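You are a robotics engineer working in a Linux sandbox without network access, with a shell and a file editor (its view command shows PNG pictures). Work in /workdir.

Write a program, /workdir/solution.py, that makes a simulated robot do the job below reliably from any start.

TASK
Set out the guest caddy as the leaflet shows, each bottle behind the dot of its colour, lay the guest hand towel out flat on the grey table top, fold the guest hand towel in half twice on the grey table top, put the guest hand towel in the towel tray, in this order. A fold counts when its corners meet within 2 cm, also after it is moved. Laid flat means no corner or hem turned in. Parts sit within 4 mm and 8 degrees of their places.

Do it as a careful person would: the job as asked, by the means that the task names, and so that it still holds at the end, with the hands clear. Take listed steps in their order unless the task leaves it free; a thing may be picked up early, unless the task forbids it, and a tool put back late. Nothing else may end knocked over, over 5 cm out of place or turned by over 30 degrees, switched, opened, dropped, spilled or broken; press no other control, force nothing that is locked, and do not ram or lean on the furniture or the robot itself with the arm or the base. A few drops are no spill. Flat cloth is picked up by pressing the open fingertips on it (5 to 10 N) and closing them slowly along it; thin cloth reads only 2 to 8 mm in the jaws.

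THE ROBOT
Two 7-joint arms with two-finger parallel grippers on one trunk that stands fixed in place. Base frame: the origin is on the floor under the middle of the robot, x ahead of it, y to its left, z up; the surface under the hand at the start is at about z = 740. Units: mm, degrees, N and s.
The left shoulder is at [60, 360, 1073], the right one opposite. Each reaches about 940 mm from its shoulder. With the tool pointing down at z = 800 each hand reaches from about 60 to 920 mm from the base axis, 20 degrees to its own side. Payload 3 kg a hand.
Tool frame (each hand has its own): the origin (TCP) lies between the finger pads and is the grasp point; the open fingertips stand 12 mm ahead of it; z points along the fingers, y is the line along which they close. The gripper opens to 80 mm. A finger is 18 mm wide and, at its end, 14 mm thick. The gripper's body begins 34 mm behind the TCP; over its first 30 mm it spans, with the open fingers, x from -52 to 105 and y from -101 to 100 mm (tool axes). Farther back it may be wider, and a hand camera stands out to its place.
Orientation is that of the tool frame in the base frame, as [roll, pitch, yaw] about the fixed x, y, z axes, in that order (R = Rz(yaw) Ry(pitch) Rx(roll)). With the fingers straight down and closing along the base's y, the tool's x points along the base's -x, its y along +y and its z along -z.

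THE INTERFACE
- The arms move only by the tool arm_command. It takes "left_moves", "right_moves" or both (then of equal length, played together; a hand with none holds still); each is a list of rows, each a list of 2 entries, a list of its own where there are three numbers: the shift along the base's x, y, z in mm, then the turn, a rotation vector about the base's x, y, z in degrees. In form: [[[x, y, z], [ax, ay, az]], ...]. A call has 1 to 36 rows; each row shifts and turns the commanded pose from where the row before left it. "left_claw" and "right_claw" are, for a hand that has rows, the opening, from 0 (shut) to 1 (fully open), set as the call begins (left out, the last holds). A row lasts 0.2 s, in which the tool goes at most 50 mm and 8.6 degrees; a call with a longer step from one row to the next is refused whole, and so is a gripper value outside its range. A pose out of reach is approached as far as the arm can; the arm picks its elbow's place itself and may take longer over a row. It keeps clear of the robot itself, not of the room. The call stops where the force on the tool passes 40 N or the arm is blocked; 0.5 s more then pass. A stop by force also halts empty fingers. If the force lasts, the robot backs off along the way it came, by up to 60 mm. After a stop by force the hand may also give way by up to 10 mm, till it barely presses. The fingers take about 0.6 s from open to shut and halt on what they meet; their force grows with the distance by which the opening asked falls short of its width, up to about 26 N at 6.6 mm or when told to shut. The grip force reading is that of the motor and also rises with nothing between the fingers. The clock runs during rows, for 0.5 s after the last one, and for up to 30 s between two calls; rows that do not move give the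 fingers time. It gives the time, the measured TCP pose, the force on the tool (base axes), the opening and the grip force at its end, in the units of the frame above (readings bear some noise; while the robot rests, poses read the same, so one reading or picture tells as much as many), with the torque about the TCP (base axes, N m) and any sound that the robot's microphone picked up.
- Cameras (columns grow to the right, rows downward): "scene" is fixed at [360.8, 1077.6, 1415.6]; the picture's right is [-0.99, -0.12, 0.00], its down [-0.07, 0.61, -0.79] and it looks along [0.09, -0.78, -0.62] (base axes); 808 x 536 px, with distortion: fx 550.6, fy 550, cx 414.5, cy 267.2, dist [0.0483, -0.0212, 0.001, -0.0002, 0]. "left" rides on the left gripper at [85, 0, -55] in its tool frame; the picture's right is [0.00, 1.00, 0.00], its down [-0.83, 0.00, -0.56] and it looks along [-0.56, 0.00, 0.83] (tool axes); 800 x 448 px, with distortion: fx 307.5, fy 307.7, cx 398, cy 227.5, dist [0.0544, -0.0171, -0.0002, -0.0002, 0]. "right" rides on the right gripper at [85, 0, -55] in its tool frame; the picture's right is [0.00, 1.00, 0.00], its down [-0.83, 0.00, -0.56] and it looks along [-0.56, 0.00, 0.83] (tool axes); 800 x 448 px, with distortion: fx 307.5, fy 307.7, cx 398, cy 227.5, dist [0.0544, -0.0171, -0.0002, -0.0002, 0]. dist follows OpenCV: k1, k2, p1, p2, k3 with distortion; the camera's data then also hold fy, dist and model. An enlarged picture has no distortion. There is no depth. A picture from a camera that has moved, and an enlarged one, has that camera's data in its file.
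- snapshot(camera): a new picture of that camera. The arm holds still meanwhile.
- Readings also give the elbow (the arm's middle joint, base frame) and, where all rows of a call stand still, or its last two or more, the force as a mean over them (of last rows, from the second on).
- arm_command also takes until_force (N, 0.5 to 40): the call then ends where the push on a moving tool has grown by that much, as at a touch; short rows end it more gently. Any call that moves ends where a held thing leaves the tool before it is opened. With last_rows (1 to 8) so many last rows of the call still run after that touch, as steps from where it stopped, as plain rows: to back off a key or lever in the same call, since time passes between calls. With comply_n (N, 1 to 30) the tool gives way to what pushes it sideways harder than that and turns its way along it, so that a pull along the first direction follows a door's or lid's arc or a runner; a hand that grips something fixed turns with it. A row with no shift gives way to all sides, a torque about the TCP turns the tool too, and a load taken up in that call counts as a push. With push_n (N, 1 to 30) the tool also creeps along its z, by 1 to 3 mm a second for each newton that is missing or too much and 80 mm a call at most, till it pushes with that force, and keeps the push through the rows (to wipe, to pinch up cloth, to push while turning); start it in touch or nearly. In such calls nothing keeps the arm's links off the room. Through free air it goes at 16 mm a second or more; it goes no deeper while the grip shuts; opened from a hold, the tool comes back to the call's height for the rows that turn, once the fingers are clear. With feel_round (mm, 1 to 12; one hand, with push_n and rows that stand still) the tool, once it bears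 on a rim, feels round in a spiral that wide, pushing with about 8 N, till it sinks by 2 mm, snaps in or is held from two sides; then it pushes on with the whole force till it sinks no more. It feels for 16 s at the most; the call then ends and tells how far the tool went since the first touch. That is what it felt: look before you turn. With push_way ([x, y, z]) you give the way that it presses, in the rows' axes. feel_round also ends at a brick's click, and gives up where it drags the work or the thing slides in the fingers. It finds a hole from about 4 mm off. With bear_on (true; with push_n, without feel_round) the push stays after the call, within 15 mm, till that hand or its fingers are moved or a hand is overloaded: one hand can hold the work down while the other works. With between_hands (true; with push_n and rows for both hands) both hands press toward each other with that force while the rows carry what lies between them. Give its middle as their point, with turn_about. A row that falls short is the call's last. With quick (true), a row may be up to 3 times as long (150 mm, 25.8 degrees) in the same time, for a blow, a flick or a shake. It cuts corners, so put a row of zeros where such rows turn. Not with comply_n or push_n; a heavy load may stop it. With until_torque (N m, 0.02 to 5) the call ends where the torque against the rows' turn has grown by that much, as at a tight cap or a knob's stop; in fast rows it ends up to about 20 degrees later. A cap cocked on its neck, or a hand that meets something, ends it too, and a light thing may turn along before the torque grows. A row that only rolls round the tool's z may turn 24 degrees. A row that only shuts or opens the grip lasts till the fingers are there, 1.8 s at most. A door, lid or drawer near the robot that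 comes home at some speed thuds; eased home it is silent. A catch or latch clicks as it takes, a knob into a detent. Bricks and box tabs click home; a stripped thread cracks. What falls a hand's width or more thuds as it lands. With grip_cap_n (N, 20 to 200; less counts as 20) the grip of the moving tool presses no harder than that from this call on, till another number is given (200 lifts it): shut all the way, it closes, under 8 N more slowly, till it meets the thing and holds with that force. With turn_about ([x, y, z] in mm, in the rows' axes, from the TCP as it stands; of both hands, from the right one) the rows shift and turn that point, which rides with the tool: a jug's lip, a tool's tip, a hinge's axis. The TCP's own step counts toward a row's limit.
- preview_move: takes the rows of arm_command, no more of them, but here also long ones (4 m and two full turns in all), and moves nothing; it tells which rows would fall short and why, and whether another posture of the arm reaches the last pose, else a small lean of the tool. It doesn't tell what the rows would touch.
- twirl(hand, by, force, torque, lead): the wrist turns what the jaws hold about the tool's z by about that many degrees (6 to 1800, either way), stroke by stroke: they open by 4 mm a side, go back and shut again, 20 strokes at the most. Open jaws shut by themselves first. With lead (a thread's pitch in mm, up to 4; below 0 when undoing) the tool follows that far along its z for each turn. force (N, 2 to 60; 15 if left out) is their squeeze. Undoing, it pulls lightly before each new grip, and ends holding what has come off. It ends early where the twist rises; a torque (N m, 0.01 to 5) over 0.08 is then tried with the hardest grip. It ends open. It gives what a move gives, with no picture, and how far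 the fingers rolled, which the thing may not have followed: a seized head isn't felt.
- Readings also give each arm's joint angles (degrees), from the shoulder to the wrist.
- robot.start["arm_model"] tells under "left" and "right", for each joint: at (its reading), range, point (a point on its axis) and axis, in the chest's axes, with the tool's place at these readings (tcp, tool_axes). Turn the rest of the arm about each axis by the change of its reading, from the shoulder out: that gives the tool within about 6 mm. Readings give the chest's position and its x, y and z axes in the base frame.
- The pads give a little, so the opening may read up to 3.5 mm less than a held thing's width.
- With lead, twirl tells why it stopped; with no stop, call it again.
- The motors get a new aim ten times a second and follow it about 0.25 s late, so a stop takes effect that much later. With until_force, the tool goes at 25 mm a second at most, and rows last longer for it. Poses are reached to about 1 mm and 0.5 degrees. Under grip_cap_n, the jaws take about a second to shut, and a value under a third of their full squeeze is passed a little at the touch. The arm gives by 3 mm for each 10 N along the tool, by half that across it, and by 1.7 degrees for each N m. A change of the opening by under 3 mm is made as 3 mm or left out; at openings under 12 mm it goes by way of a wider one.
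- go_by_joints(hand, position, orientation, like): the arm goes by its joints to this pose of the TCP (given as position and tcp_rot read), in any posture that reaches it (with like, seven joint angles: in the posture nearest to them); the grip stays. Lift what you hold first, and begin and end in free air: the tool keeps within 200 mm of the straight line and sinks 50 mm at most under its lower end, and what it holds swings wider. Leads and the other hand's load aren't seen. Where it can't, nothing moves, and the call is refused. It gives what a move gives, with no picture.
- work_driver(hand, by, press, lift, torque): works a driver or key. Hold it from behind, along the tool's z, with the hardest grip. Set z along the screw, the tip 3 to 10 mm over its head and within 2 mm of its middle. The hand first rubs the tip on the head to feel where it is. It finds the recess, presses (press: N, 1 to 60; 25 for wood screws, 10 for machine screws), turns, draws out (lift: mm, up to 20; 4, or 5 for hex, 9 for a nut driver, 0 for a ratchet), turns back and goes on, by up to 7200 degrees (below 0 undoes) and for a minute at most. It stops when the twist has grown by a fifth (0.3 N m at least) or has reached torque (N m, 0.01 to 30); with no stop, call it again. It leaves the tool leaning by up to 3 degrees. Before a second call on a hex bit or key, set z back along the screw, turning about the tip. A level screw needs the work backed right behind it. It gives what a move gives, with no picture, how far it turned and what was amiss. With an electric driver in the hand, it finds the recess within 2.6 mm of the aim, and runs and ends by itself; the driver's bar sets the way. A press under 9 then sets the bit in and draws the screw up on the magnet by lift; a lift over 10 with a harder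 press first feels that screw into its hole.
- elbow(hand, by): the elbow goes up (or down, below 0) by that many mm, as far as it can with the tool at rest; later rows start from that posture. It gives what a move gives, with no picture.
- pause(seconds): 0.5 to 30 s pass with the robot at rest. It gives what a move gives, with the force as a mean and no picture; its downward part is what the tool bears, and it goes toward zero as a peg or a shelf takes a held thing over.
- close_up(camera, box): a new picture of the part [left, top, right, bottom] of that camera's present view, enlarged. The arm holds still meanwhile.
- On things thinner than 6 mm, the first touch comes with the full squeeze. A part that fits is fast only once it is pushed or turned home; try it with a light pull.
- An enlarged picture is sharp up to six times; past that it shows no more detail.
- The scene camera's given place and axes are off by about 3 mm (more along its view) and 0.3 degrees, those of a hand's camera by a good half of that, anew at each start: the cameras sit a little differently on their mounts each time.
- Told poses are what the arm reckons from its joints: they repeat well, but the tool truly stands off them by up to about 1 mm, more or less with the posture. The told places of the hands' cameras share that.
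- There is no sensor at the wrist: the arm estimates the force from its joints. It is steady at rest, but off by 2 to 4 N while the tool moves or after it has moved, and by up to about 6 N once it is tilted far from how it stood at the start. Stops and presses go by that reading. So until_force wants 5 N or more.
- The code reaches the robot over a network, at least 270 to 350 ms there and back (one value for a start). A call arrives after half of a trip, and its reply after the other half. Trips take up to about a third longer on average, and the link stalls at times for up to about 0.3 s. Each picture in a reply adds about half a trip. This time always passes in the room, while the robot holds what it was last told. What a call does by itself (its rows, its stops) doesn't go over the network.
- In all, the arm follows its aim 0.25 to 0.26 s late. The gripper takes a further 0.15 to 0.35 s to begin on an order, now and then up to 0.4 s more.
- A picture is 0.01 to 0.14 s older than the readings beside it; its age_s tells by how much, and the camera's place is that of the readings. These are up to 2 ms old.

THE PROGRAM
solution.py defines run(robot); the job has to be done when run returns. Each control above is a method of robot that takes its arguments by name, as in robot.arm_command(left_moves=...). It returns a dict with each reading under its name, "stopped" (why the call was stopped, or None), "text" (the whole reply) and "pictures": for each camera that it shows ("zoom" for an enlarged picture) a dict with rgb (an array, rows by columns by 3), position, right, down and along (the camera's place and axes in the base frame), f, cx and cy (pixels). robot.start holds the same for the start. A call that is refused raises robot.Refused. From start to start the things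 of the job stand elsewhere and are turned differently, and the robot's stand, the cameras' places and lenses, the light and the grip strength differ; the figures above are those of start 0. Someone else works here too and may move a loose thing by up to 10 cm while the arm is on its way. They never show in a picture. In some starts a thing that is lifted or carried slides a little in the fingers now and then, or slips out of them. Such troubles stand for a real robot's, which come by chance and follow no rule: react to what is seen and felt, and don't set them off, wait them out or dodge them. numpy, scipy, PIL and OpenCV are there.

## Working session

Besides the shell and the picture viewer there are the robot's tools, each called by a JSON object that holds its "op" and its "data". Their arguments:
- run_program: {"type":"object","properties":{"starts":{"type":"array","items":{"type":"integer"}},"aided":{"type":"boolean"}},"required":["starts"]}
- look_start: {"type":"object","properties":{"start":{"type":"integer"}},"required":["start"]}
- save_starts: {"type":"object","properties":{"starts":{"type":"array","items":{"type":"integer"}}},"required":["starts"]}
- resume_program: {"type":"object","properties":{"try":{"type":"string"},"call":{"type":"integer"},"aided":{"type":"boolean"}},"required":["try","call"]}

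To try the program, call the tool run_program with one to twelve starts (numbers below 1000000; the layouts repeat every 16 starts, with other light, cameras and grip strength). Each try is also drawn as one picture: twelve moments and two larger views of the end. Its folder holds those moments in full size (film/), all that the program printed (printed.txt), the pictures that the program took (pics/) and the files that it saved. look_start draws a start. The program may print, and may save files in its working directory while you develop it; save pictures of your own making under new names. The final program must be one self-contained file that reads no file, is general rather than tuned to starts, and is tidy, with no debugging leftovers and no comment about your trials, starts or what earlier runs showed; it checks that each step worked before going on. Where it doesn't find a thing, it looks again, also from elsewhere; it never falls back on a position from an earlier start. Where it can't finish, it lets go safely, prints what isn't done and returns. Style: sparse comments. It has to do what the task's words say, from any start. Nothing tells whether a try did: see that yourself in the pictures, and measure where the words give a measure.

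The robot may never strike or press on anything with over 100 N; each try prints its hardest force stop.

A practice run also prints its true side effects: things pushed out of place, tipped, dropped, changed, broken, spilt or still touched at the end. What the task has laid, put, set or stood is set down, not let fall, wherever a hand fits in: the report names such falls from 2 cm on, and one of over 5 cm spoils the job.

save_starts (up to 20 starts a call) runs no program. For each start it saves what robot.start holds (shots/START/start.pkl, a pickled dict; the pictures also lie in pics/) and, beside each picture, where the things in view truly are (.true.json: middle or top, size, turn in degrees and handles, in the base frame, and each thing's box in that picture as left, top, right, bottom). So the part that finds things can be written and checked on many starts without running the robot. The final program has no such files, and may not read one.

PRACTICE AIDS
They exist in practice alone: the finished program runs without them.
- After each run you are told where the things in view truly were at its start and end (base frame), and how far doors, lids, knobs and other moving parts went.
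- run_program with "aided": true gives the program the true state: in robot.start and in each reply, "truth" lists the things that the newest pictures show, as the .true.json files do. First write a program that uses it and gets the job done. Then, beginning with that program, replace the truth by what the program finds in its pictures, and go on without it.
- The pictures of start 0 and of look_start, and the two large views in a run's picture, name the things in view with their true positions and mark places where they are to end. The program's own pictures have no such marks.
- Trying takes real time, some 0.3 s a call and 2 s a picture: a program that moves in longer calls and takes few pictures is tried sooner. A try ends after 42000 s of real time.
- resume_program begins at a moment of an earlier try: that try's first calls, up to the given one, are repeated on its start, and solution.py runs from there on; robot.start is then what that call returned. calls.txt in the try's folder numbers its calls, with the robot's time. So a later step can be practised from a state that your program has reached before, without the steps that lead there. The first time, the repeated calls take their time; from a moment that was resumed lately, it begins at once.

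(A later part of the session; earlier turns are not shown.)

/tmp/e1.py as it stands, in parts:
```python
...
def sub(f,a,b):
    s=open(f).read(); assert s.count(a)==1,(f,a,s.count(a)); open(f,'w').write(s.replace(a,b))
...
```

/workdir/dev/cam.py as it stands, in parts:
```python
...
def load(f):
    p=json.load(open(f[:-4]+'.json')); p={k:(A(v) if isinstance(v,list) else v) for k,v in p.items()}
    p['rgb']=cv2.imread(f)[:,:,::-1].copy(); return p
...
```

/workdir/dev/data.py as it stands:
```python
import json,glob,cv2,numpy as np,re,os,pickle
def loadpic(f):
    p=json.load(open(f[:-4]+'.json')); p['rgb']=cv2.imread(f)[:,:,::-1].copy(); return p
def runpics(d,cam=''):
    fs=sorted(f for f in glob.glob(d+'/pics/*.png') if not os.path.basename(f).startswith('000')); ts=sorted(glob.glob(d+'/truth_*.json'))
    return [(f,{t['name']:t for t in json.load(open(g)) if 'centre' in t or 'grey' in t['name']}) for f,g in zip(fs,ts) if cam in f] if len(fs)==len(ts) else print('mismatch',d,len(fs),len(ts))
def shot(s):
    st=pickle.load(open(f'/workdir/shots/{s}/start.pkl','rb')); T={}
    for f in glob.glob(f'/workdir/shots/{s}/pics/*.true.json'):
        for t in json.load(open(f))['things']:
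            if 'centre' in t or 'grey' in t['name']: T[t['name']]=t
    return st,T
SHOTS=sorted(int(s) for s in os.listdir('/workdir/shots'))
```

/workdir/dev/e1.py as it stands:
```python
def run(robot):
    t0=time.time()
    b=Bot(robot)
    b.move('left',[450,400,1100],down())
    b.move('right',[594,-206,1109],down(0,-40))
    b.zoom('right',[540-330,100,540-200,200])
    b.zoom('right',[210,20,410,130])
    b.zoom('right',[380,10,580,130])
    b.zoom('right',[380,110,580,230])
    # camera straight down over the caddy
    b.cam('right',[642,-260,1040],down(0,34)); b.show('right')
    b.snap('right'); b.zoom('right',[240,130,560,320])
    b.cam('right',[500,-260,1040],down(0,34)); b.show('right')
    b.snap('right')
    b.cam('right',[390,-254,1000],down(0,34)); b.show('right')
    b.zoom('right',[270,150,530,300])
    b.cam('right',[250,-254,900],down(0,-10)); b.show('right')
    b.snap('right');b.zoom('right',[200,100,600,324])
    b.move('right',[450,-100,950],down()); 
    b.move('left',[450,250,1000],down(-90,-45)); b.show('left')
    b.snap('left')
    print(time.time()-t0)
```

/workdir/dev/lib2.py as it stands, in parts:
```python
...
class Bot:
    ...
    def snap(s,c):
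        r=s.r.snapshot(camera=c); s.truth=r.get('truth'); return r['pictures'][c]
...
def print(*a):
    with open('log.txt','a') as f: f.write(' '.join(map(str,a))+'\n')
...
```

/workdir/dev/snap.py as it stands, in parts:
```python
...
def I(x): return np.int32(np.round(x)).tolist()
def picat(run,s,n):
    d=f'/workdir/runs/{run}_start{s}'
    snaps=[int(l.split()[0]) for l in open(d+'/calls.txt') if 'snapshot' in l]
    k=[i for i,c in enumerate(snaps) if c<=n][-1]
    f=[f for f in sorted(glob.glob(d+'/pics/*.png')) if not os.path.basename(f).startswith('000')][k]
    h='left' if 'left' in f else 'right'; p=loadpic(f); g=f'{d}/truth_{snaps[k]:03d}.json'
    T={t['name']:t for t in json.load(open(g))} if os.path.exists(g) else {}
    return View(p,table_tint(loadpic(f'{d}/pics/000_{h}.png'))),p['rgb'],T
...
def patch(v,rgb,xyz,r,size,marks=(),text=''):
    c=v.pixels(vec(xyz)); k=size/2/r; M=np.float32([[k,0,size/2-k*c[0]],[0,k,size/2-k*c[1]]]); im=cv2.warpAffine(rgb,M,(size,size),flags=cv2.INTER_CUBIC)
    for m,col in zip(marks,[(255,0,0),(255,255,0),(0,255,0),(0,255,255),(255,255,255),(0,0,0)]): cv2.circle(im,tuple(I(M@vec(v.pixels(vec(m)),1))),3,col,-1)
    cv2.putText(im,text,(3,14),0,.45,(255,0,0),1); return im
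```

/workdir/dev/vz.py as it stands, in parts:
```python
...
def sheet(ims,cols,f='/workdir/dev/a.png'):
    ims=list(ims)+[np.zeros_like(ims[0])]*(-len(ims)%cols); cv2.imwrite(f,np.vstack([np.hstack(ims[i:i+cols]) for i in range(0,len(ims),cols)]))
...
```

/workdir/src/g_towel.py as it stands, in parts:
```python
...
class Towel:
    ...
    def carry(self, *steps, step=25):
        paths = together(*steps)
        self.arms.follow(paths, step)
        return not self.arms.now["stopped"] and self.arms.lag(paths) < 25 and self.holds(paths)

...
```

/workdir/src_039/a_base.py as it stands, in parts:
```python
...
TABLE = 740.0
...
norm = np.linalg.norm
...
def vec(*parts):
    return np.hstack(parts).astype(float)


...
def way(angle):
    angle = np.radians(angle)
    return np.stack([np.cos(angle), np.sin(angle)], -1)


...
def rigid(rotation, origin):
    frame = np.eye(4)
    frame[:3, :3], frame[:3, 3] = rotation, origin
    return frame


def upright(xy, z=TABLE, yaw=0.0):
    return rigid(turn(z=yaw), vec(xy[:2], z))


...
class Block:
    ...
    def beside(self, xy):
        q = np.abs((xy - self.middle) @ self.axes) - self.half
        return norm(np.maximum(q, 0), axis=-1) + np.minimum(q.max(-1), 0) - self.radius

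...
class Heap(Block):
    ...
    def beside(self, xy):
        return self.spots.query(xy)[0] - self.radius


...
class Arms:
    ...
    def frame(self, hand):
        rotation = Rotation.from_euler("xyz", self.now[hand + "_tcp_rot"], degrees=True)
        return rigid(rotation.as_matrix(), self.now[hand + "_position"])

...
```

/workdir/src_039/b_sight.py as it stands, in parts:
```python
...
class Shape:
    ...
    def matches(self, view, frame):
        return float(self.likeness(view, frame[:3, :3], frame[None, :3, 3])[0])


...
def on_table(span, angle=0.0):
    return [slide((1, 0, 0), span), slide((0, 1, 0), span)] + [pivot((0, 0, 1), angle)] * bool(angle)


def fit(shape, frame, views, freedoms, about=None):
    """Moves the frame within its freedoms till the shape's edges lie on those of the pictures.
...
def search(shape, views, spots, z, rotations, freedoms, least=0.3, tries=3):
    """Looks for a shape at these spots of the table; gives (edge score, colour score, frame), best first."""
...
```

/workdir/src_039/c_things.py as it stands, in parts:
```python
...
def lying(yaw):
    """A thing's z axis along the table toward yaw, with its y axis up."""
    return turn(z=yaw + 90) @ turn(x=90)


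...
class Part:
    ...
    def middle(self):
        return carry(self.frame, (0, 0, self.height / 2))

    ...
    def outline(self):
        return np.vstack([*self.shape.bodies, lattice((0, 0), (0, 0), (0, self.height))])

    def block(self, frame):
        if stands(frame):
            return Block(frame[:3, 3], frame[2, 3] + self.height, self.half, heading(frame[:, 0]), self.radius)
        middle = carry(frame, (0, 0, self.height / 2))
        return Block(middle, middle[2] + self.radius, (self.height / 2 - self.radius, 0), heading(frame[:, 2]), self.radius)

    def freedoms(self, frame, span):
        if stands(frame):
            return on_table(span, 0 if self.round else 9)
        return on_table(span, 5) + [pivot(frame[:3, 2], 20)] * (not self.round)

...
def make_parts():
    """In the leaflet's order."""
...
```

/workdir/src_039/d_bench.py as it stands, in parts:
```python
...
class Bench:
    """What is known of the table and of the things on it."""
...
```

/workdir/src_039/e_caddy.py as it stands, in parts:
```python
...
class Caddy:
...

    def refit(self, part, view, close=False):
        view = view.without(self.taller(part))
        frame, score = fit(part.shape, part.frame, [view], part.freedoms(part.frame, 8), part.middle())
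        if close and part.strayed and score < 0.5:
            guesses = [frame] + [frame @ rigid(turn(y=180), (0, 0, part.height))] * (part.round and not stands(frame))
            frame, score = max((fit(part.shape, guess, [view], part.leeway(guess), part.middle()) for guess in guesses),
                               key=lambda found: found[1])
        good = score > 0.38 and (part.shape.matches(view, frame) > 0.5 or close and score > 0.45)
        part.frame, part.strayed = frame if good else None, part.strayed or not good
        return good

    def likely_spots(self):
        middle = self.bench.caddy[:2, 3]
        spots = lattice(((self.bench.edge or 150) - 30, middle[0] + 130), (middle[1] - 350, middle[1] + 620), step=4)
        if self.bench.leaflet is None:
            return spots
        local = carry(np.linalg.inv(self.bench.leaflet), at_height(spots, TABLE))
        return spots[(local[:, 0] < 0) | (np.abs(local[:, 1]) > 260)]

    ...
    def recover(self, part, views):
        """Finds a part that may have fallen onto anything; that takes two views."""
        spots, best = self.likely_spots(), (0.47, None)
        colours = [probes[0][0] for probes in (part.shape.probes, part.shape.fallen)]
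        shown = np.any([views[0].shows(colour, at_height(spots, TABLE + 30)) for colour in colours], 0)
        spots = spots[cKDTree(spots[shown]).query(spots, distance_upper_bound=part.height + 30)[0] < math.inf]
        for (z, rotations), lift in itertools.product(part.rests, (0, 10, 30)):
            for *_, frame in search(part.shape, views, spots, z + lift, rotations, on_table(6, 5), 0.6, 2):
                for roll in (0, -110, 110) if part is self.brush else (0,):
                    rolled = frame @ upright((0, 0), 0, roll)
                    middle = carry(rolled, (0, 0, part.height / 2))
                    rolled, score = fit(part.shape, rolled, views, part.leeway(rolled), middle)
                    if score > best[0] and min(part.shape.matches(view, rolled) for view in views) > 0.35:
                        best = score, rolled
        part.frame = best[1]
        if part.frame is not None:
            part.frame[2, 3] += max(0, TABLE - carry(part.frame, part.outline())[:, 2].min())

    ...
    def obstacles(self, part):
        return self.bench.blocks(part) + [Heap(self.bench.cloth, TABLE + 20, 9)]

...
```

```bash
cd /workdir; cat dev/replay.py dev/snap.py; cat dev/dbg.py | cut -c1-220; cat /tmp/e1.py | head -8
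```

```text
# shadow replay: kinematic arms, recorded pictures
import sys
RUN,ST=sys.argv[1],int(sys.argv[2])
exec(open('/workdir/dev/fake.py').read().split("if __name__")[0])
np.set_printoptions(suppress=True,precision=1,linewidth=200)
D=f'/workdir/runs/{RUN}_start{ST}'; RC=np.column_stack([(0,1,0),(-.829,0,-.559),(-.559,0,.829)])
SN=[int(l.split()[0]) for l in open(D+'/calls.txt') if 'snapshot' in l]
PICS=[f for f in sorted(glob.glob(D+'/pics/*.png')) if not os.path.basename(f).startswith('000')]
class Shadow(Fake):
    def __init__(s):
        s.now={}; s.t=0; s.F={}; s.held={}; s.k=0; s.n=0; s.cur=None; pics={}
        s.start=shot(ST)[0]; s.now={k:v for k,v in s.start.items() if k!='pictures'}
        s.mount={h:np.linalg.inv(s.frame(h))@View(s.start['pictures'][h]).camera for h in HANDS}; print(s.mount['right'])
    def put(s,h,f):
        p=loadpic(f); T=rigid(np.column_stack([p[k] for k in ('right','down','along')]),p['position'])@np.linalg.inv(s.mount[h])
        s.now[h+'_position']=T[:3,3].tolist(); s.now[h+'_tcp_rot']=Rotation.from_matrix(T[:3,:3]).as_euler('xyz',degrees=True).tolist(); return p
    def arm_command(s,**k):
        r=Fake.arm_command(s,**k)
        for h in HANDS:
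            if k.get(h+'_claw')==0 and s.cur: r[h+'_finger_gap']=s.cur.width
        return r
    def snapshot(s,camera):
        f=PICS[s.k]; s.n=SN[s.k]; s.k+=1; assert camera in f,(camera,f); old=vec(s.now[camera+'_position']); p=s.put(camera,f)
        if norm(old-s.now[camera+'_position'])>15: print('   diverged',s.n,old,s.now[camera+'_position'])
        g=f'{D}/truth_{s.n:03d}.json'; s.truth={t['name']:t for t in json.load(open(g)) if 'centre' in t} if os.path.exists(g) else {}
        return {'pictures':{camera:p}}
R=Shadow(); b=Bench(R); R.parts=b.parts; c=Caddy(b)
_pi=Caddy.put_in
def put_in(s,p): R.cur=p; return _pi(s,p)
Caddy.put_in=put_in
_sc=Bench.spot_caddy; SC=[]; _fit=fit
def fit(*a): r=_fit(*a); SC.append(round(r[1],2)); return r
def spot_caddy(s,*a,**k):
    SC.clear(); r=_sc(s,*a,**k); t=getattr(R,'truth',{}).get('guest caddy')
    if t: print(R.n,'caddy',r,s.caddy[:2,3]-t['centre'][:2],round(heading(s.caddy[:,0]),1),SC)
    return r
Bench.spot_caddy=spot_caddy
if __name__=='__main__':
    v=b.get_bearings(); c.read_dots(v); print(b.eyes.shift); print(c.set_out(v))
import sys; sys.path.insert(0,'/workdir/dev')
NAMES={"green bottle":"guest shampoo bottle","yellow bottle":"guest conditioner bottle","pink bottle":"guest lotion bottle","beaker":"guest beaker","toothbrush":"guest toothbrush","soap dish":"guest soap dish","soap":"guest soap"}
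from data import *
for f in sorted(glob.glob('/workdir/src/*.py')): exec(compile(open(f).read(),f,'exec'))
np.set_printoptions(suppress=True,precision=0,linewidth=200)
def I(x): return np.int32(np.round(x)).tolist()
def picat(run,s,n):
    d=f'/workdir/runs/{run}_start{s}'
    snaps=[int(l.split()[0]) for l in open(d+'/calls.txt') if 'snapshot' in l]
    k=[i for i,c in enumerate(snaps) if c<=n][-1]
    f=[f for f in sorted(glob.glob(d+'/pics/*.png')) if not os.path.basename(f).startswith('000')][k]
    h='left' if 'left' in f else 'right'; p=loadpic(f); g=f'{d}/truth_{snaps[k]:03d}.json'
    T={t['name']:t for t in json.load(open(g))} if os.path.exists(g) else {}
    return View(p,table_tint(loadpic(f'{d}/pics/000_{h}.png'))),p['rgb'],T
def sheet(ims,cols,out='/workdir/dev/a.png'):
    ims=list(ims); ims+=[ims[0]*0]*(-len(ims)%cols)
    cv2.imwrite(out,np.vstack([np.hstack(ims[i:i+cols]) for i in range(0,len(ims),cols)])[:,:,::-1])
def patch(v,rgb,xyz,r,size,marks=(),text=''):
    c=v.pixels(vec(xyz)); k=size/2/r; M=np.float32([[k,0,size/2-k*c[0]],[0,k,size/2-k*c[1]]]); im=cv2.warpAffine(rgb,M,(size,size),flags=cv2.INTER_CUBIC)
    for m,col in zip(marks,[(255,0,0),(255,255,0),(0,255,0),(0,255,255),(255,255,255),(0,0,0)]): cv2.circle(im,tuple(I(M@vec(v.pixels(vec(m)),1))),3,col,-1)
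    cv2.putText(im,text,(3,14),0,.45,(255,0,0),1); return im
import time
np.set_printoptions(suppress=True,precision=1,linewidth=200)
def log(*a):
    with open('log.txt','a') as f: f.write(' '.join(map(str,a))+'\n')
class Spy:
    def __init__(s,r): s._r=r; s.start=r.start; s.Refused=r.Refused; s.truth={}; s.n=0; s.t=0; s.note(r.start)
    def note(s,r):
        for t in r.get('truth') or []:
            if 'centre' in t or t['name']=='grey table top': s.truth[t['name']]=t
        s.seen=[t['name'] for t in r.get('truth') or []]
    def __getattr__(s,n):
        f=getattr(s._r,n)
        def g(**k):
            try: r=f(**k)
            except s.Refused as e:
                log('  REFUSED',n,e); raise
            s.n+=1; s.t=r.get('t',s.t)
            if 'pictures' in r and r['pictures']:
                s.note(r)
                if r.get('truth'):
                    import json; json.dump(r['truth'],open(f'truth_{s.n:03d}.json','w'))
            if n=='preview_move':
                if 'every row is' not in r['text']: log('  PREVIEW',s.n,r['text'][:260])
            elif r.get('stopped'): log('  STOP',s.n,s.t,r['stopped'][:160])
            for a in r:
                if 'out of reach' in a: log('  SHORT',s.n,s.t,a,r[a])
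            return r
        return g

def guarded(f):
    def run(robot):
        global SPY
        SPY=Spy(robot)
        try: f(SPY)
        except Exception:
            import traceback; log('CRASH',traceback.format_exc()[-900:])
    return run
import re
def sub(f,a,b):
    s=open(f).read(); assert s.count(a)==1,(f,a,s.count(a)); open(f,'w').write(s.replace(a,b))
g='/workdir/src/g_towel.py'
sub(g,"TOP_CORNER = Pinch(4, 1, 44, 50, 17.9, 17.5, 20, 40)","TOP_CORNER = Pinch(4, 1, 44, 50, 18.4, 19.6, 20, 40)")
sub(g,'''        along = way(heading(corner.inward) - sense * corner.angle / 2)
        at = corner.at + along * np.clip(pinch.depth / math.tan(math.radians(min(corner.angle, 90))), 0, 16)
        found = []
```

```bash
cd /workdir; sed -n 1,315p src/b_sight.py | grep -n "^def \|^class \|    def " ; sed -n '/^def fit/,/^class Eyes/p' src/b_sight.py; cat dev/r2.py | cut -c1-200 | head -30
```

```text
10:class View:
13:    def __init__(self, picture, tint=np.float32(1), shift=(0, 0, 0)):
31:    def eye(self):
34:    def pixels(self, points):
41:    def onto(self, pixels, z):
48:    def index(self, pixels):
53:    def hide(self, points):
59:    def without(self, bodies):
66:    def mask(self, colour):
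87:    def shows(self, colour, points):
91:    def covers(self, points):
94:    def edginess(self, pixels, normals):
106:    def edge_near(self, pixels, normals, span):
123:def ring(radius, z, half=(0, 0), middle=(0, 0), count=32):
129:def spaced(view, frame, line, spacing=4.0):
140:class Shape:
145:    def __init__(self, bodies=(), lines=(), bands=(), probes=(), fallen=None):
148:    def probes_for(self, rotation):
151:    def edges(self, view, frame):
169:    def likeness(self, view, rotation, origins):
177:    def matches(self, view, frame):
181:def slide(direction, span):
185:def pivot(axis, span):
189:def on_table(span, angle=0.0):
193:def fit(shape, frame, views, freedoms, about=None):
199:    def motion(amounts):
237:def search(shape, views, spots, z, rotations, freedoms, least=0.3, tries=3):
255:def box(x, y, z):
259:def sides(*corners):
269:def table_tint(picture):
284:def looking(target, distance, yaw, slant):
291:class Eyes:
294:    def __init__(self, arms):
304:    def view(self, hand, picture):
312:    def look(self, hand):
def fit(shape, frame, views, freedoms, about=None):
    """Moves the frame within its freedoms till the shape's edges lie on those of the pictures.
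    Gives the frame and a score from 0 to 1."""
    twists, spans = np.array([f[0] for f in freedoms]), vec([f[1] for f in freedoms])
    about = frame[:3, 3].copy() if about is None else about

    def motion(amounts):
        twist = amounts @ twists
        rotation = turn(*twist[3:])
        return rigid(rotation, about + twist[:3] - rotation @ about)

    score, total = 0.0, np.zeros(len(spans))
    for coarse, span in ((1, 0), (4, 0), (0, 3.0), (0, 2.0), (0, 1.5), (0, 1.5)):
        nudges = [motion(total + 0.1 * e) @ np.linalg.inv(motion(total)) for e in np.eye(len(spans))]
        sights = []
        for view in views:
            points, pixels, normals, _ = shape.edges(view, motion(total) @ frame)
            if len(points) >= 10:
                drift = np.stack([view.pixels(carry(nudge, points)) - pixels for nudge in nudges]) * 10
                sights.append((view, pixels, normals, drift))
        if not sights:
            return frame, 0.0
        across = np.vstack([(drift * normals).sum(-1).T for _, _, normals, drift in sights])
        if coarse:
            counts = np.maximum(spans / coarse * np.sqrt((across ** 2).mean(0)) / 1.1, 0.6)
            counts = (counts * min(1, (6000 / np.prod(2 * counts + 1)) ** (1 / len(spans)))).round()
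            steps = [np.arange(-n, n + 1) * s / coarse / max(n, 1) for n, s in zip(counts, spans)]
            grid = np.stack(np.meshgrid(*steps), -1).reshape(-1, len(spans))
            some = slice(None, None, len(across) // 150 + 1)
            merit = np.hstack([view.edginess(pixels[some] + np.tensordot(grid, drift[:, some], 1), normals[some])
                               for view, pixels, normals, drift in sights]).mean(1)
            total += grid[np.argmax(merit - 0.01 * ((grid / spans) ** 2).sum(1))]
            continue
        offset, strength = np.hstack([view.edge_near(pixels, normals, span) for view, pixels, normals, _ in sights])
        change = np.zeros(len(spans))
        for _ in range(4):
            weight = strength / (1 + ((offset - across @ change) / (0.3 * span)) ** 2)
            stiffness = across.T @ (across * weight[:, None]) + np.diag(1 / spans ** 2)
            change = np.linalg.solve(stiffness, across.T @ (offset * weight) - total / spans ** 2)
        total += change
        score = np.mean(strength * (np.abs(offset - across @ change) < 1.0))
    return motion(total) @ frame, float(score)


def search(shape, views, spots, z, rotations, freedoms, least=0.3, tries=3):
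    """Looks for a shape at these spots of the table; gives (edge score, colour score, frame), best first."""
    origins, guesses = at_height(spots, z), []
    for rotation in rotations:
        colour, inside, _ = shape.probes_for(rotation)[0]
        seeds = origins[:, None] + inside[::len(inside) // 5] @ rotation.T
        near = origins[sum(view.shows(colour, seeds).sum(1) for view in views) > 1]
        likeness = sum(shape.likeness(view, rotation, near) for view in views)
        guesses += [(likeness[i], near[i], rotation) for i in np.argsort(-likeness)[:150] if likeness[i] > least]
    found, tried = [], []
    for _, origin, rotation in sorted(guesses, key=lambda guess: -guess[0]):
        if len(tried) < tries and all(norm(origin - other) > 14 for other in tried):
            tried.append(origin)
            frame, score = fit(shape, rigid(rotation, origin), views, freedoms)
            found.append((score, sum(shape.matches(view, frame) for view in views), frame))
    return sorted(found, key=lambda f: -f[0] - 0.5 * f[1])


def box(x, y, z):
    return lattice(x, y, z, step=1000)


def sides(*corners):
    return [np.array(pair, float) for pair in zip(corners, corners[1:])]


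PADS = Shape(lines=[np.array(line) * (1, side, 1) for side in (1, -1) for line in (
    [(9, 41.5, 9.55), (9, 48, 9.55)], [(9, 49.6, 8), (9, 49.6, -4)], [(7, 48.7, -5.35), (-7, 48.7, -5.35)],
    [(-9, 48, -5.2), (-9, 41.5, -5.2)], [(-9, 40.35, -4), (-9, 40.35, 0)])])
PADS_BIAS = vec(-0.15, -0.6, 0.5)


def table_tint(picture):
    """The colour that the grey table has in this camera."""
    pixels = lattice((8, 790), (8, 296), step=5).astype(int)
    x = View(picture).onto(pixels, TABLE)[:, 0]
    pixels = pixels[np.abs(x - 510) <= max(110, np.percentile(np.abs(x - 510), 15))]
    rgb = cv2.blur(picture["rgb"], (5, 5))[pixels[:, 1], pixels[:, 0]] + 3.0
    chroma = np.log(rgb[:, ::2] / rgb[:, 1:2])
    seeds = chroma[::7]
    support = np.exp(-(norm(seeds[:, None] - chroma, axis=2) / 0.04) ** 2) @ rgb[:, 1] ** 2
    mode = seeds[np.argmax(support * np.exp(-(norm(seeds, axis=1) / 0.3) ** 2))]
    for _ in range(3):
        mode = np.median(chroma[norm(chroma - mode, axis=1) < 0.04], 0)
    return np.float32(np.exp([mode[0], 0, mode[1]]))


def looking(target, distance, yaw, slant):
    """A pose from which the hand's camera sees the target, well clear of the fingers."""
    pose = vec(0, 0, 0, yaw, (slant - 24) * way(yaw))
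    pose[:3] = target - axes(pose) @ (CAMERA_AT + distance * turn(y=-24)[:, 2])
    return pose


class Eyes:
def pair(far,x,y,z,pf,pn):
    return {far:tips_at((x-14,y),z,easy_yaw(far,vec(x,y),180),(-pf,0)),OTHER[far]:tips_at((x-186,y),z,easy_yaw(OTHER[far],vec(x-186,y),0),(pn,0))}
def sweep(A,far,x,pf,pn,d,tag):
    ys=np.arange(0,421,30)*d; steps=[pair(far,x,0,900,pf,pn)]+[pair(far,x,y,754,pf,pn) for y in ys]
    rows=A.rows(together(*steps),400,60); n=len(rows['left'])-len(ys)
    t=A.robot._r.preview_move(**{h+'_moves':m for h,m in rows.items()})['text']
    log('SW',tag,far,x,pf,pn,d,n,'|',t.replace('\n',' ')[:700])
def state(A,tag): log(tag,[(np.int32(A.now[h+'_elbow']).tolist(),np.int32(A.now[h+'_joint angles']).tolist()) for h in HANDS])
@guarded
def run(robot):
    b=Bench(robot); A=b.arms; log(robot.start['arm_model'])
    for far in HANDS:
        for h in HANDS: b.park(h)
        A.follow(A.routes(pair(far,620,0,1000,18,18),1000)); state(A,'hover')
        for x,pf,pn,d in itertools.product((540,600,660,720),(0,12,24,36),(0,12,24,36),(1,-1)): sweep(A,far,x,pf,pn,d,'plain')
        for who in (far,OTHER[far]):
            A.now=robot.elbow(hand=who,by=-60); state(A,'elbow '+who); log(A.now['text'][-300:])
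            for x,pf,pn,d in itertools.product((600,),(12,24),(12,24),(1,-1)): sweep(A,far,x,pf,pn,d,'elbow-'+who)
            for y in (100,0): A.follow(together(pair(far,620,y*SIDE[far],1000,18,18))); state(A,'moved')
```

```bash
cd /workdir; cp -r src src_040; cat > /tmp/t41.py <<'E'
exec(open('/workdir/dev/snap.py').read())
import time
class B: pass
def mk(T,edge):
    b=Bench.__new__(Bench); b.parts=make_parts(); b.arms=b.eyes=None; b.leaflet=b.tray=None; b.rest=[]; b.cloth=np.zeros((0,2)); b.edge=edge
    c=T['guest caddy']; b.caddy=upright(c['centre'],TABLE,c['yaw']+90); return Caddy(b)
for a,b in ((138,140),(162,164),(333,335),(357,359),(378,380),(394,396),(442,444)):
    v1,_,T=picat('034',158,a); v2,_,T2=picat('034',158,b); T={**T,**T2}
    C=mk(T,238); p=C.brush; p.strayed=True; t0=time.process_time(); C.recover(p,[v1,v2])
    print(a,p.frame is not None and (I(p.middle()),p.frame[:3,2].round(2).tolist(),round(p.frame[2,1],2)),T['guest toothbrush']['centre'],round(time.process_time()-t0),I(v1.eye),I(v2.eye))
E
python /tmp/t41.py
```

```text
138 ([445, -471, 762], [0.02, -0.97, -0.25], np.float64(0.94)) [445.0, -471.0, 746.0] 28 [408, -211, 1189] [446, -403, 1190]
162 ([442, -472, 752], [0.01, -1.0, 0.03], np.float64(-0.89)) [443.0, -471.0, 746.0] 37 [407, -212, 1190] [447, -403, 1189]
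333 ([444, -472, 755], [0.09, -0.98, -0.16], np.float64(0.93)) [444.0, -471.0, 746.0] 39 [407, -211, 1188] [446, -403, 1189]
357 ([443, -472, 756], [0.09, -0.99, -0.06], np.float64(-0.53)) [444.0, -471.0, 746.0] 39 [407, -211, 1191] [447, -402, 1189]
378 ([444, -471, 756], [0.09, -0.98, -0.16], np.float64(0.93)) [444.0, -471.0, 746.0] 39 [407, -213, 1190] [447, -402, 1189]
394 ([444, -473, 761], [0.09, -0.99, -0.12], np.float64(-0.53)) [444.0, -471.0, 746.0] 39 [407, -211, 1190] [447, -402, 1189]
442 ([493, -247, 762], [-0.45, -0.89, -0.12], np.float64(0.87)) [494.0, -244.0, 759.0] 42 [407, -211, 1189] [447, -402, 1190]
```

```bash
cd /workdir; cat > /tmp/e41.py <<'E'
exec(open('/tmp/e1.py').read().split("g='/workdir")[0])
c='/workdir/src/e_caddy.py'
sub(c,'''    def refit(self, part, view, close=False):
''','''    def in_the_open(self, part, frame):
        """True if nothing but the table is known to be there for it to rest on."""
        return all(block.beside(carry(frame, part.outline())[:, :2]).min() > 5 for block in self.obstacles(part))

    def leeway(self, part, frame):
        return part.freedoms(frame, 3) if self.in_the_open(part, frame) else part.leeway(frame)

    def refit(self, part, view, close=False):
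''')
sub(c,'''            frame, score = max((fit(part.shape, guess, [view], part.leeway(guess), part.middle()) for guess in guesses),
''','''            frame, score = max((fit(part.shape, guess, [view], self.leeway(part, guess), part.middle()) for guess in guesses),
''')
sub(c,'''        for (z, rotations), lift in itertools.product(part.rests, (0, 10, 30)):
            for *_, frame in search(part.shape, views, spots, z + lift, rotations, on_table(6, 5), 0.6, 2):
                for roll in (0, -110, 110) if part is self.brush else (0,):
                    rolled = frame @ upright((0, 0), 0, roll)
                    middle = carry(rolled, (0, 0, part.height / 2))
                    rolled, score = fit(part.shape, rolled, views, part.leeway(rolled), middle)
                    if score > best[0] and min(part.shape.matches(view, rolled) for view in views) > 0.35:
                        best = score, rolled
''','''        for lift, (z, rotations) in itertools.product((0, 10, 30), part.rests):
            for *_, frame in search(part.shape, views, spots, z + lift, rotations, on_table(6, 5), 0.6, 2):
                floating = self.in_the_open(part, frame) and carry(frame, part.outline())[:, 2].min() > TABLE + 4
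                for roll in (0, -110, 110) if part is self.brush else (0,):
                    rolled = frame @ upright((0, 0), 0, roll)
                    middle = carry(rolled, (0, 0, part.height / 2))
                    rolled, score = fit(part.shape, rolled, views, self.leeway(part, rolled), middle)
                    rating = score - 0.2 * floating
                    if score > 0.45 and rating > best[0] and min(part.shape.matches(view, rolled) for view in views) > 0.35:
                        best = rating, rolled
''')
sub(c,"spots, best = self.likely_spots(), (0.47, None)","spots, best = self.likely_spots(), (0.3, None)")
E
python /tmp/e41.py; python /tmp/t41.py; grep -n "recover" dev/*.py | cut -c1-160
```

```text
138 ([445, -437, 746], [-0.0, 1.0, 0.0], np.float64(1.0)) [445.0, -471.0, 746.0] 34 [408, -211, 1189] [446, -403, 1190]
162 ([447, -466, 746], [-0.0, -1.0, 0.0], np.float64(0.99)) [443.0, -471.0, 746.0] 35 [407, -212, 1190] [447, -403, 1189]
333 ([444, -472, 751], [0.09, -1.0, 0.0], np.float64(-0.54)) [444.0, -471.0, 746.0] 34 [407, -211, 1188] [446, -403, 1189]
357 ([444, -469, 746], [0.03, -1.0, 0.01], np.float64(0.94)) [444.0, -471.0, 746.0] 31 [407, -211, 1191] [447, -402, 1189]
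378 ([444, -472, 751], [0.09, -1.0, 0.0], np.float64(-0.52)) [444.0, -471.0, 746.0] 27 [407, -213, 1190] [447, -402, 1189]
394 ([449, -472, 746], [0.08, -1.0, -0.0], np.float64(1.0)) [444.0, -471.0, 746.0] 36 [407, -211, 1190] [447, -402, 1189]
442 ([493, -247, 762], [-0.45, -0.89, -0.12], np.float64(0.87)) [494.0, -244.0, 759.0] 42 [407, -211, 1189] [447, -402, 1190]
dev/c3.py:26:    trace(Caddy,'detect',err); trace(Caddy,'recover',err); trace(Caddy,'carrying_height',args=False); trace(Caddy,'see_brush_in_hole',lambda s,*a:t
dev/g1.py:10:p=C.brush; p.strayed=True; C.recover(p,[picat('031',143,115)[0],picat('031',143,117)[0]]); print(p.frame.round(2).tolist())
dev/t8.py:13:    b,c=bench_for(d,vs[0].T); p=c.parts[i]; t0=time.time(); c.recover(p,vs); t=vs[0].T[NAMES[p.name]]
```

```bash
cd /workdir; cat > /tmp/t42.py <<'E'
exec(open('/tmp/t41.py').read().split("for a,b in")[0])
for a,b in ((138,140),(333,335),(394,396)):
    v1,im1,T=picat('034',158,a); v2,im2,T2=picat('034',158,b); T={**T,**T2}; views=[v1,v2]
    C=mk(T,238); p=C.brush; t=T['guest toothbrush']; print('truth',t['centre'],t['yaw'])
    for roll in (0,-45,45,-90,90,-110,110):
        ang=-90+t['yaw']; f=rigid(lying(ang),vec(vec(t['centre'][:2])-84*way(ang),TABLE+5.7))@upright((0,0),0,roll)
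        g,s=fit(p.shape,f,views,p.freedoms(f,3),carry(f,(0,0,84))); print('  roll',roll,round(s,2),I(carry(g,(0,0,84))),round(g[2,1],2),[round(p.shape.matches(v,g),2) for v in views])
    spots=C.likely_spots(); spots=spots[norm(spots-t['centre'][:2],axis=1)<200]
    for z in (745.7,757):
        for s,c,f in search(p.shape,views,spots,z,p.rests[0][1],on_table(6,5),0.6,3): print('  search',z,round(s,2),round(c,2),I(carry(f,(0,0,84))),f[:3,2].round(2).tolist())
    if a==138: sheet([patch(v,im,t['centre'],80,480) for v,im in((v1,im1),(v2,im2))],2)
E
python /tmp/t42.py; sed -n 60,94p src/c_things.py
```

```text
truth [445.0, -471.0, 746.0] 0.0
  roll 0 0.64 [445, -472, 746] 0.95 [1.0, 0.94]
  roll -45 0.65 [445, -472, 746] 0.93 [1.0, 1.0]
  roll 45 0.64 [445, -469, 746] 0.74 [1.0, 1.0]
  roll -90 0.44 [443, -471, 746] -0.04 [0.31, 0.31]
  roll 90 0.69 [445, -472, 746] 0.02 [0.12, 0.12]
  roll -110 0.67 [445, -472, 746] -0.49 [1.0, 0.88]
  roll 110 0.72 [445, -472, 746] -0.0 [0.12, 0.12]
  search 745.7 0.62 1.88 [446, -470, 746] [-0.03, 1.0, 0.0]
  search 745.7 0.47 1.88 [445, -441, 746] [0.0, 1.0, 0.0]
  search 745.7 0.42 1.82 [450, -469, 746] [-0.01, -1.0, 0.0]
  search 757 0.56 1.81 [445, -456, 757] [-0.03, 1.0, 0.0]
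  search 757 0.48 1.88 [446, -468, 757] [0.03, -1.0, 0.0]
  search 757 0.44 1.88 [444, -438, 757] [-0.01, 1.0, 0.0]
truth [444.0, -471.0, 746.0] 5.0
  roll 0 0.61 [444, -472, 746] 1.0 [0.94, 0.94]
  roll -45 0.64 [444, -473, 746] 0.92 [1.0, 1.0]
  roll 45 0.68 [444, -472, 746] 0.2 [0.25, 0.12]
  roll -90 0.47 [442, -471, 746] -0.05 [0.31, 0.25]
  roll 90 0.69 [444, -472, 746] -0.05 [0.12, 0.12]
  roll -110 0.64 [444, -472, 746] -0.54 [1.0, 0.81]
  roll 110 0.68 [444, -472, 746] -0.06 [0.12, 0.12]
  search 745.7 0.61 1.88 [444, -473, 746] [0.09, -1.0, 0.0]
  search 745.7 0.47 1.88 [449, -463, 746] [0.09, -1.0, 0.0]
  search 745.7 0.47 1.88 [440, -438, 746] [-0.09, 1.0, 0.0]
  search 757 0.45 1.88 [440, -439, 757] [-0.1, 0.99, 0.0]
  search 757 0.35 2.0 [446, -470, 757] [0.14, -0.99, 0.0]
  search 757 0.41 1.57 [449, -469, 757] [-0.04, 1.0, 0.0]
truth [444.0, -471.0, 746.0] 5.0
  roll 0 0.63 [443, -466, 746] 0.95 [0.94, 0.88]
  roll -45 0.62 [443, -469, 746] 0.93 [1.0, 0.94]
  roll 45 0.65 [444, -472, 746] 0.79 [1.0, 1.0]
  roll -90 0.48 [442, -472, 746] -0.05 [0.25, 0.31]
  roll 90 0.73 [444, -473, 746] -0.04 [0.12, 0.12]
  roll -110 0.65 [444, -472, 746] -0.54 [0.88, 0.75]
  roll 110 0.73 [444, -473, 746] -0.09 [0.12, 0.12]
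  search 745.7 0.6 1.76 [443, -465, 746] [0.1, -1.0, 0.0]
  search 745.7 0.51 1.81 [445, -482, 746] [0.1, -0.99, 0.0]
  search 745.7 0.44 1.88 [441, -442, 746] [-0.09, 1.0, 0.0]
  search 757 0.57 1.94 [444, -473, 757] [0.1, -0.99, 0.0]
  search 757 0.45 1.88 [441, -439, 757] [-0.1, 1.0, 0.0]
  search 757 0.39 1.82 [449, -465, 757] [0.09, -1.0, 0.0]
    top = np.vstack([ring(8.5, 92, count=10), ring(3, 92, count=4), ring(8, 70, count=6)])
    return Shape([np.vstack([ring(13.5, 0), ring(15.05, 2), ring(15.05, 66.5), ring(11.5, 75)]),
                  np.vstack([ring(11.5, 75), ring(11.5, 90.3), ring(10.7, 91.3)])],
                 bands=[ring(15.05, 19), ring(15.05, 64)], probes=[(colour, top, ring(27, 84, count=12))],
                 fallen=[(colour, spine(5, 9, 13, 69, 73, 77, 81, 85, 88) + (0, 5, 0),
                          np.vstack([flanks(15, 92), spine(26, 32, 40, 48, 56) + (0, 15, 0)]))])


BEAKER = Shape([np.vstack([ring(25.2, 0), ring(26.2, 83.7)])], lines=[ring(23.05, 83.7)], bands=[ring(26.2, 83.7)],
               probes=[("ridge", ring(24.6, 84, count=24), ring(17, 84, count=12))],
               fallen=[("pale", lattice((-10, 10), (24, 24), (8, 76), step=10), flanks(28, 84))])
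BRUSH = Shape([np.vstack([ring(3.5, 0, count=12), ring(5.75, 3, count=12), ring(5.75, 104, count=12),
                          ring(3.3, 137, count=12)]),
               box((-5.3, 5.3), (-0.6, 1.1), (137, 166.5)), box((-4.4, 4.4), (2, 13.7), (143, 166))],
              lines=sides((-4.4, 13.7, 143), (4.4, 13.7, 143), (4.4, 13.7, 166), (-4.4, 13.7, 166), (-4.4, 13.7, 143)),
              probes=[("purple", lattice((0, 0), (0, 0), (4, 130), step=8),
                       np.array([(x, 0, z) for z in range(10, 170, 25) for x in (-14, 14)] + [(0, 0, -10), (0, 12, 154)]))])
BRUSH_HEAD = np.vstack([box((-5.8, 5.8), (-0.9, 1.1), (137, 167.7)), box((-4.8, 4.8), (-1.9, 2.1), (137, 168.2))])
DISH = Shape([np.vstack([ring(9.5, 13, (16, 32.8)), ring(9.5, 0, (14.6, 32.6))])], lines=[ring(4, 14.4, (17.2, 34.3))],
             probes=[("teal", level((-20, 20), (-36, 36), 12, 12), ring(6, 8, (30, 47), count=8))])
SOAP = Shape([np.vstack([ring(0.3 + 6.5 * math.cos(a), 11 + side * (4.5 + 6.5 * math.sin(a)), (11.3, 26.2))
                         for a in (0, 0.5, 1, 1.57) for side in (1, -1)])],
             probes=[("cream", level((-12, 12), (-27, 27), 22, 9),
                      np.array([(x, y, 12) for x, y in lattice((-30, 30), (-45, 45), step=15)
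                                if abs(x) > 29 or abs(y) > 44]))])


def fit_brush(view, frame, about):
    """Leans and turns an upright brush till its purple and its white lie where the picture has them.
    Gives the frame and a score from -1 to 1."""
    ends = view.pixels(carry(frame, spine(0, 170)))
    low, high = np.int32(ends.min(0) - 60).clip(0, 400), np.int32(ends.max(0) + 60).clip(40)
    white = (view.saturation < 0.2) & (view.bright > 0.7)
    merits = [cv2.resize(np.float32(merit * view.open)[low[1]:high[1], low[0]:high[0]], None, fx=2, fy=2)
              for merit in (2.0 * view.mask("purple") - 1, 1.3 * white - 1)]
```

View /workdir/dev/a.png

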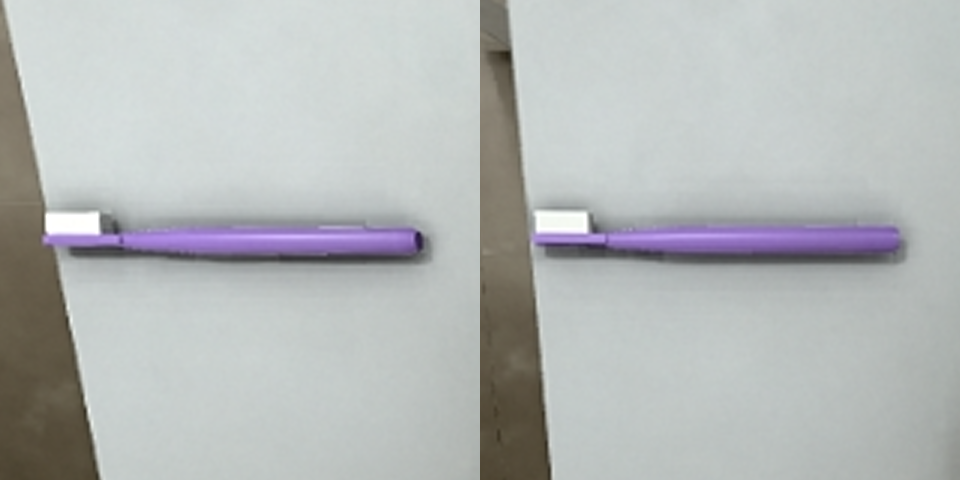

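```bash
cd /workdir; sed -n 138,180p src/b_sight.py; grep -n "matches(" src/*.py; python - <<'E'
import json,glob
for f in sorted(glob.glob('/workdir/runs/034_start1[45]*/truth_00[4-7].json'))[::3]:
    d={t['name']:t for t in json.load(open(f))}
    if 'grey table top' in d and 'guest caddy' in d: print(f[14:26],{k:v for k,v in d['grey table top'].items() if k not in('name','box')},d['guest caddy']['centre'])
E
```

```text
class Shape:
    """How a thing looks: convex bodies give its outline, lines on its top are always seen, bands on its
    walls from their right. Probes are (colour, points that have it, points that don't); it may have
    others for when it has fallen over."""

    def __init__(self, bodies=(), lines=(), bands=(), probes=(), fallen=None):
        self.bodies, self.lines, self.bands, self.probes, self.fallen = bodies, lines, bands, probes, fallen or probes

    def probes_for(self, rotation):
        return self.probes if stands(rotation) else self.fallen

    def edges(self, view, frame):
        eye = carry(np.linalg.inv(frame), view.eye)
        found = [spaced(view, frame, line) for line in self.lines]
        for band in self.bands:
            points, pixels, normals = spaced(view, frame, band)
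            facing = (left_of(unit(np.gradient(points, axis=0))) * unit(eye - points)[:, :2]).sum(1) < -0.12
            found.append((points[facing], pixels[facing], normals[facing]))
        shadows = [np.float32(view.pixels(carry(frame, body))) for body in self.bodies]
        hulls = [cv2.convexHull(shadow, returnPoints=False).ravel() for shadow in shadows]
        for i, (body, hull) in enumerate(zip(self.bodies, hulls)):
            points, pixels, normals = spaced(view, frame, body[np.append(hull, hull[0])])
            others = [shadows[k][hulls[k]] for k in range(len(hulls)) if k != i]
            outer = np.array([all(cv2.pointPolygonTest(o, tuple(p), True) < -0.1 for o in others) for p in pixels])
            found.append((points[outer], pixels[outer], normals[outer]))
        points, pixels, normals = map(np.vstack, zip(*found))
        seen = view.open[view.index(pixels)] > 0
        return carry(frame, points[seen]), pixels[seen], normals[seen], seen.mean()

    def likeness(self, view, rotation, origins):
        """From 0 to 1, how well the colours agree for the shape at each origin."""
        total, probes = 0, self.probes_for(rotation)
        for colour, inside, outside in probes:
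            have, lack = (view.shows(colour, origins[:, None] + p @ rotation.T).mean(1) for p in (inside, outside))
            total = total + have - lack
        return total / len(probes)

    def matches(self, view, frame):
        return float(self.likeness(view, frame[:3, :3], frame[None, :3, 3])[0])


src/b_sight.py:177:    def matches(self, view, frame):
src/b_sight.py:251:            found.append((score, sum(shape.matches(view, frame) for view in views), frame))
src/d_bench.py:93:            if score > 0.36 and sum(TRAY.matches(view, frame) for view in views) > 0.35:
src/e_caddy.py:44:        good = score > 0.38 and (part.shape.matches(view, frame) > 0.5 or close and score > 0.45)
src/e_caddy.py:76:                    if score > 0.45 and rating > best[0] and min(part.shape.matches(view, rolled) for view in views) > 0.35:
src/e_caddy.py:132:        return score > 0.2 and part.shape.matches(view, frame) > 0.25 and norm((frame - part.frame)[:2, 3]) < 7
034_start144 {'top': [638.0, 200.0, 740.0], 'size': [1400.0, 680.0], 'yaw': -90.0} [592.0, -160.0, 757.0]
034_start145 {'top': [738.0, 0.0, 740.0], 'size': [1400.0, 680.0], 'yaw': -90.0} [692.0, -360.0, 757.0]
034_start146 {'top': [688.0, 0.0, 740.0], 'size': [1400.0, 680.0], 'yaw': -90.0} [642.0, -360.0, 757.0]
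034_start148 {'top': [738.0, 0.0, 740.0], 'size': [1400.0, 680.0], 'yaw': -90.0} [692.0, -360.0, 757.0]
034_start149 {'top': [738.0, -200.0, 740.0], 'size': [1400.0, 680.0], 'yaw': -90.0} [692.0, -560.0, 757.0]
034_start150 {'top': [738.0, 0.0, 740.0], 'size': [1400.0, 680.0], 'yaw': -90.0} [692.0, -360.0, 757.0]
034_start151 {'top': [688.0, 100.0, 740.0], 'size': [1400.0, 680.0], 'yaw': -90.0} [642.0, -260.0, 757.0]
034_start153 {'top': [688.0, 0.0, 740.0], 'size': [1400.0, 680.0], 'yaw': -90.0} [642.0, -360.0, 757.0]
034_start154 {'top': [738.0, 0.0, 740.0], 'size': [1400.0, 680.0], 'yaw': -90.0} [692.0, -360.0, 757.0]
034_start155 {'top': [688.0, -50.0, 740.0], 'size': [1400.0, 680.0], 'yaw': -90.0} [642.0, -410.0, 757.0]
034_start158 {'top': [588.0, 150.0, 740.0], 'size': [1400.0, 680.0], 'yaw': -90.0} [542.0, -210.0, 757.0]
034_start159 {'top': [688.0, 50.0, 740.0], 'size': [1400.0, 680.0], 'yaw': -90.0} [642.0, -310.0, 757.0]
```

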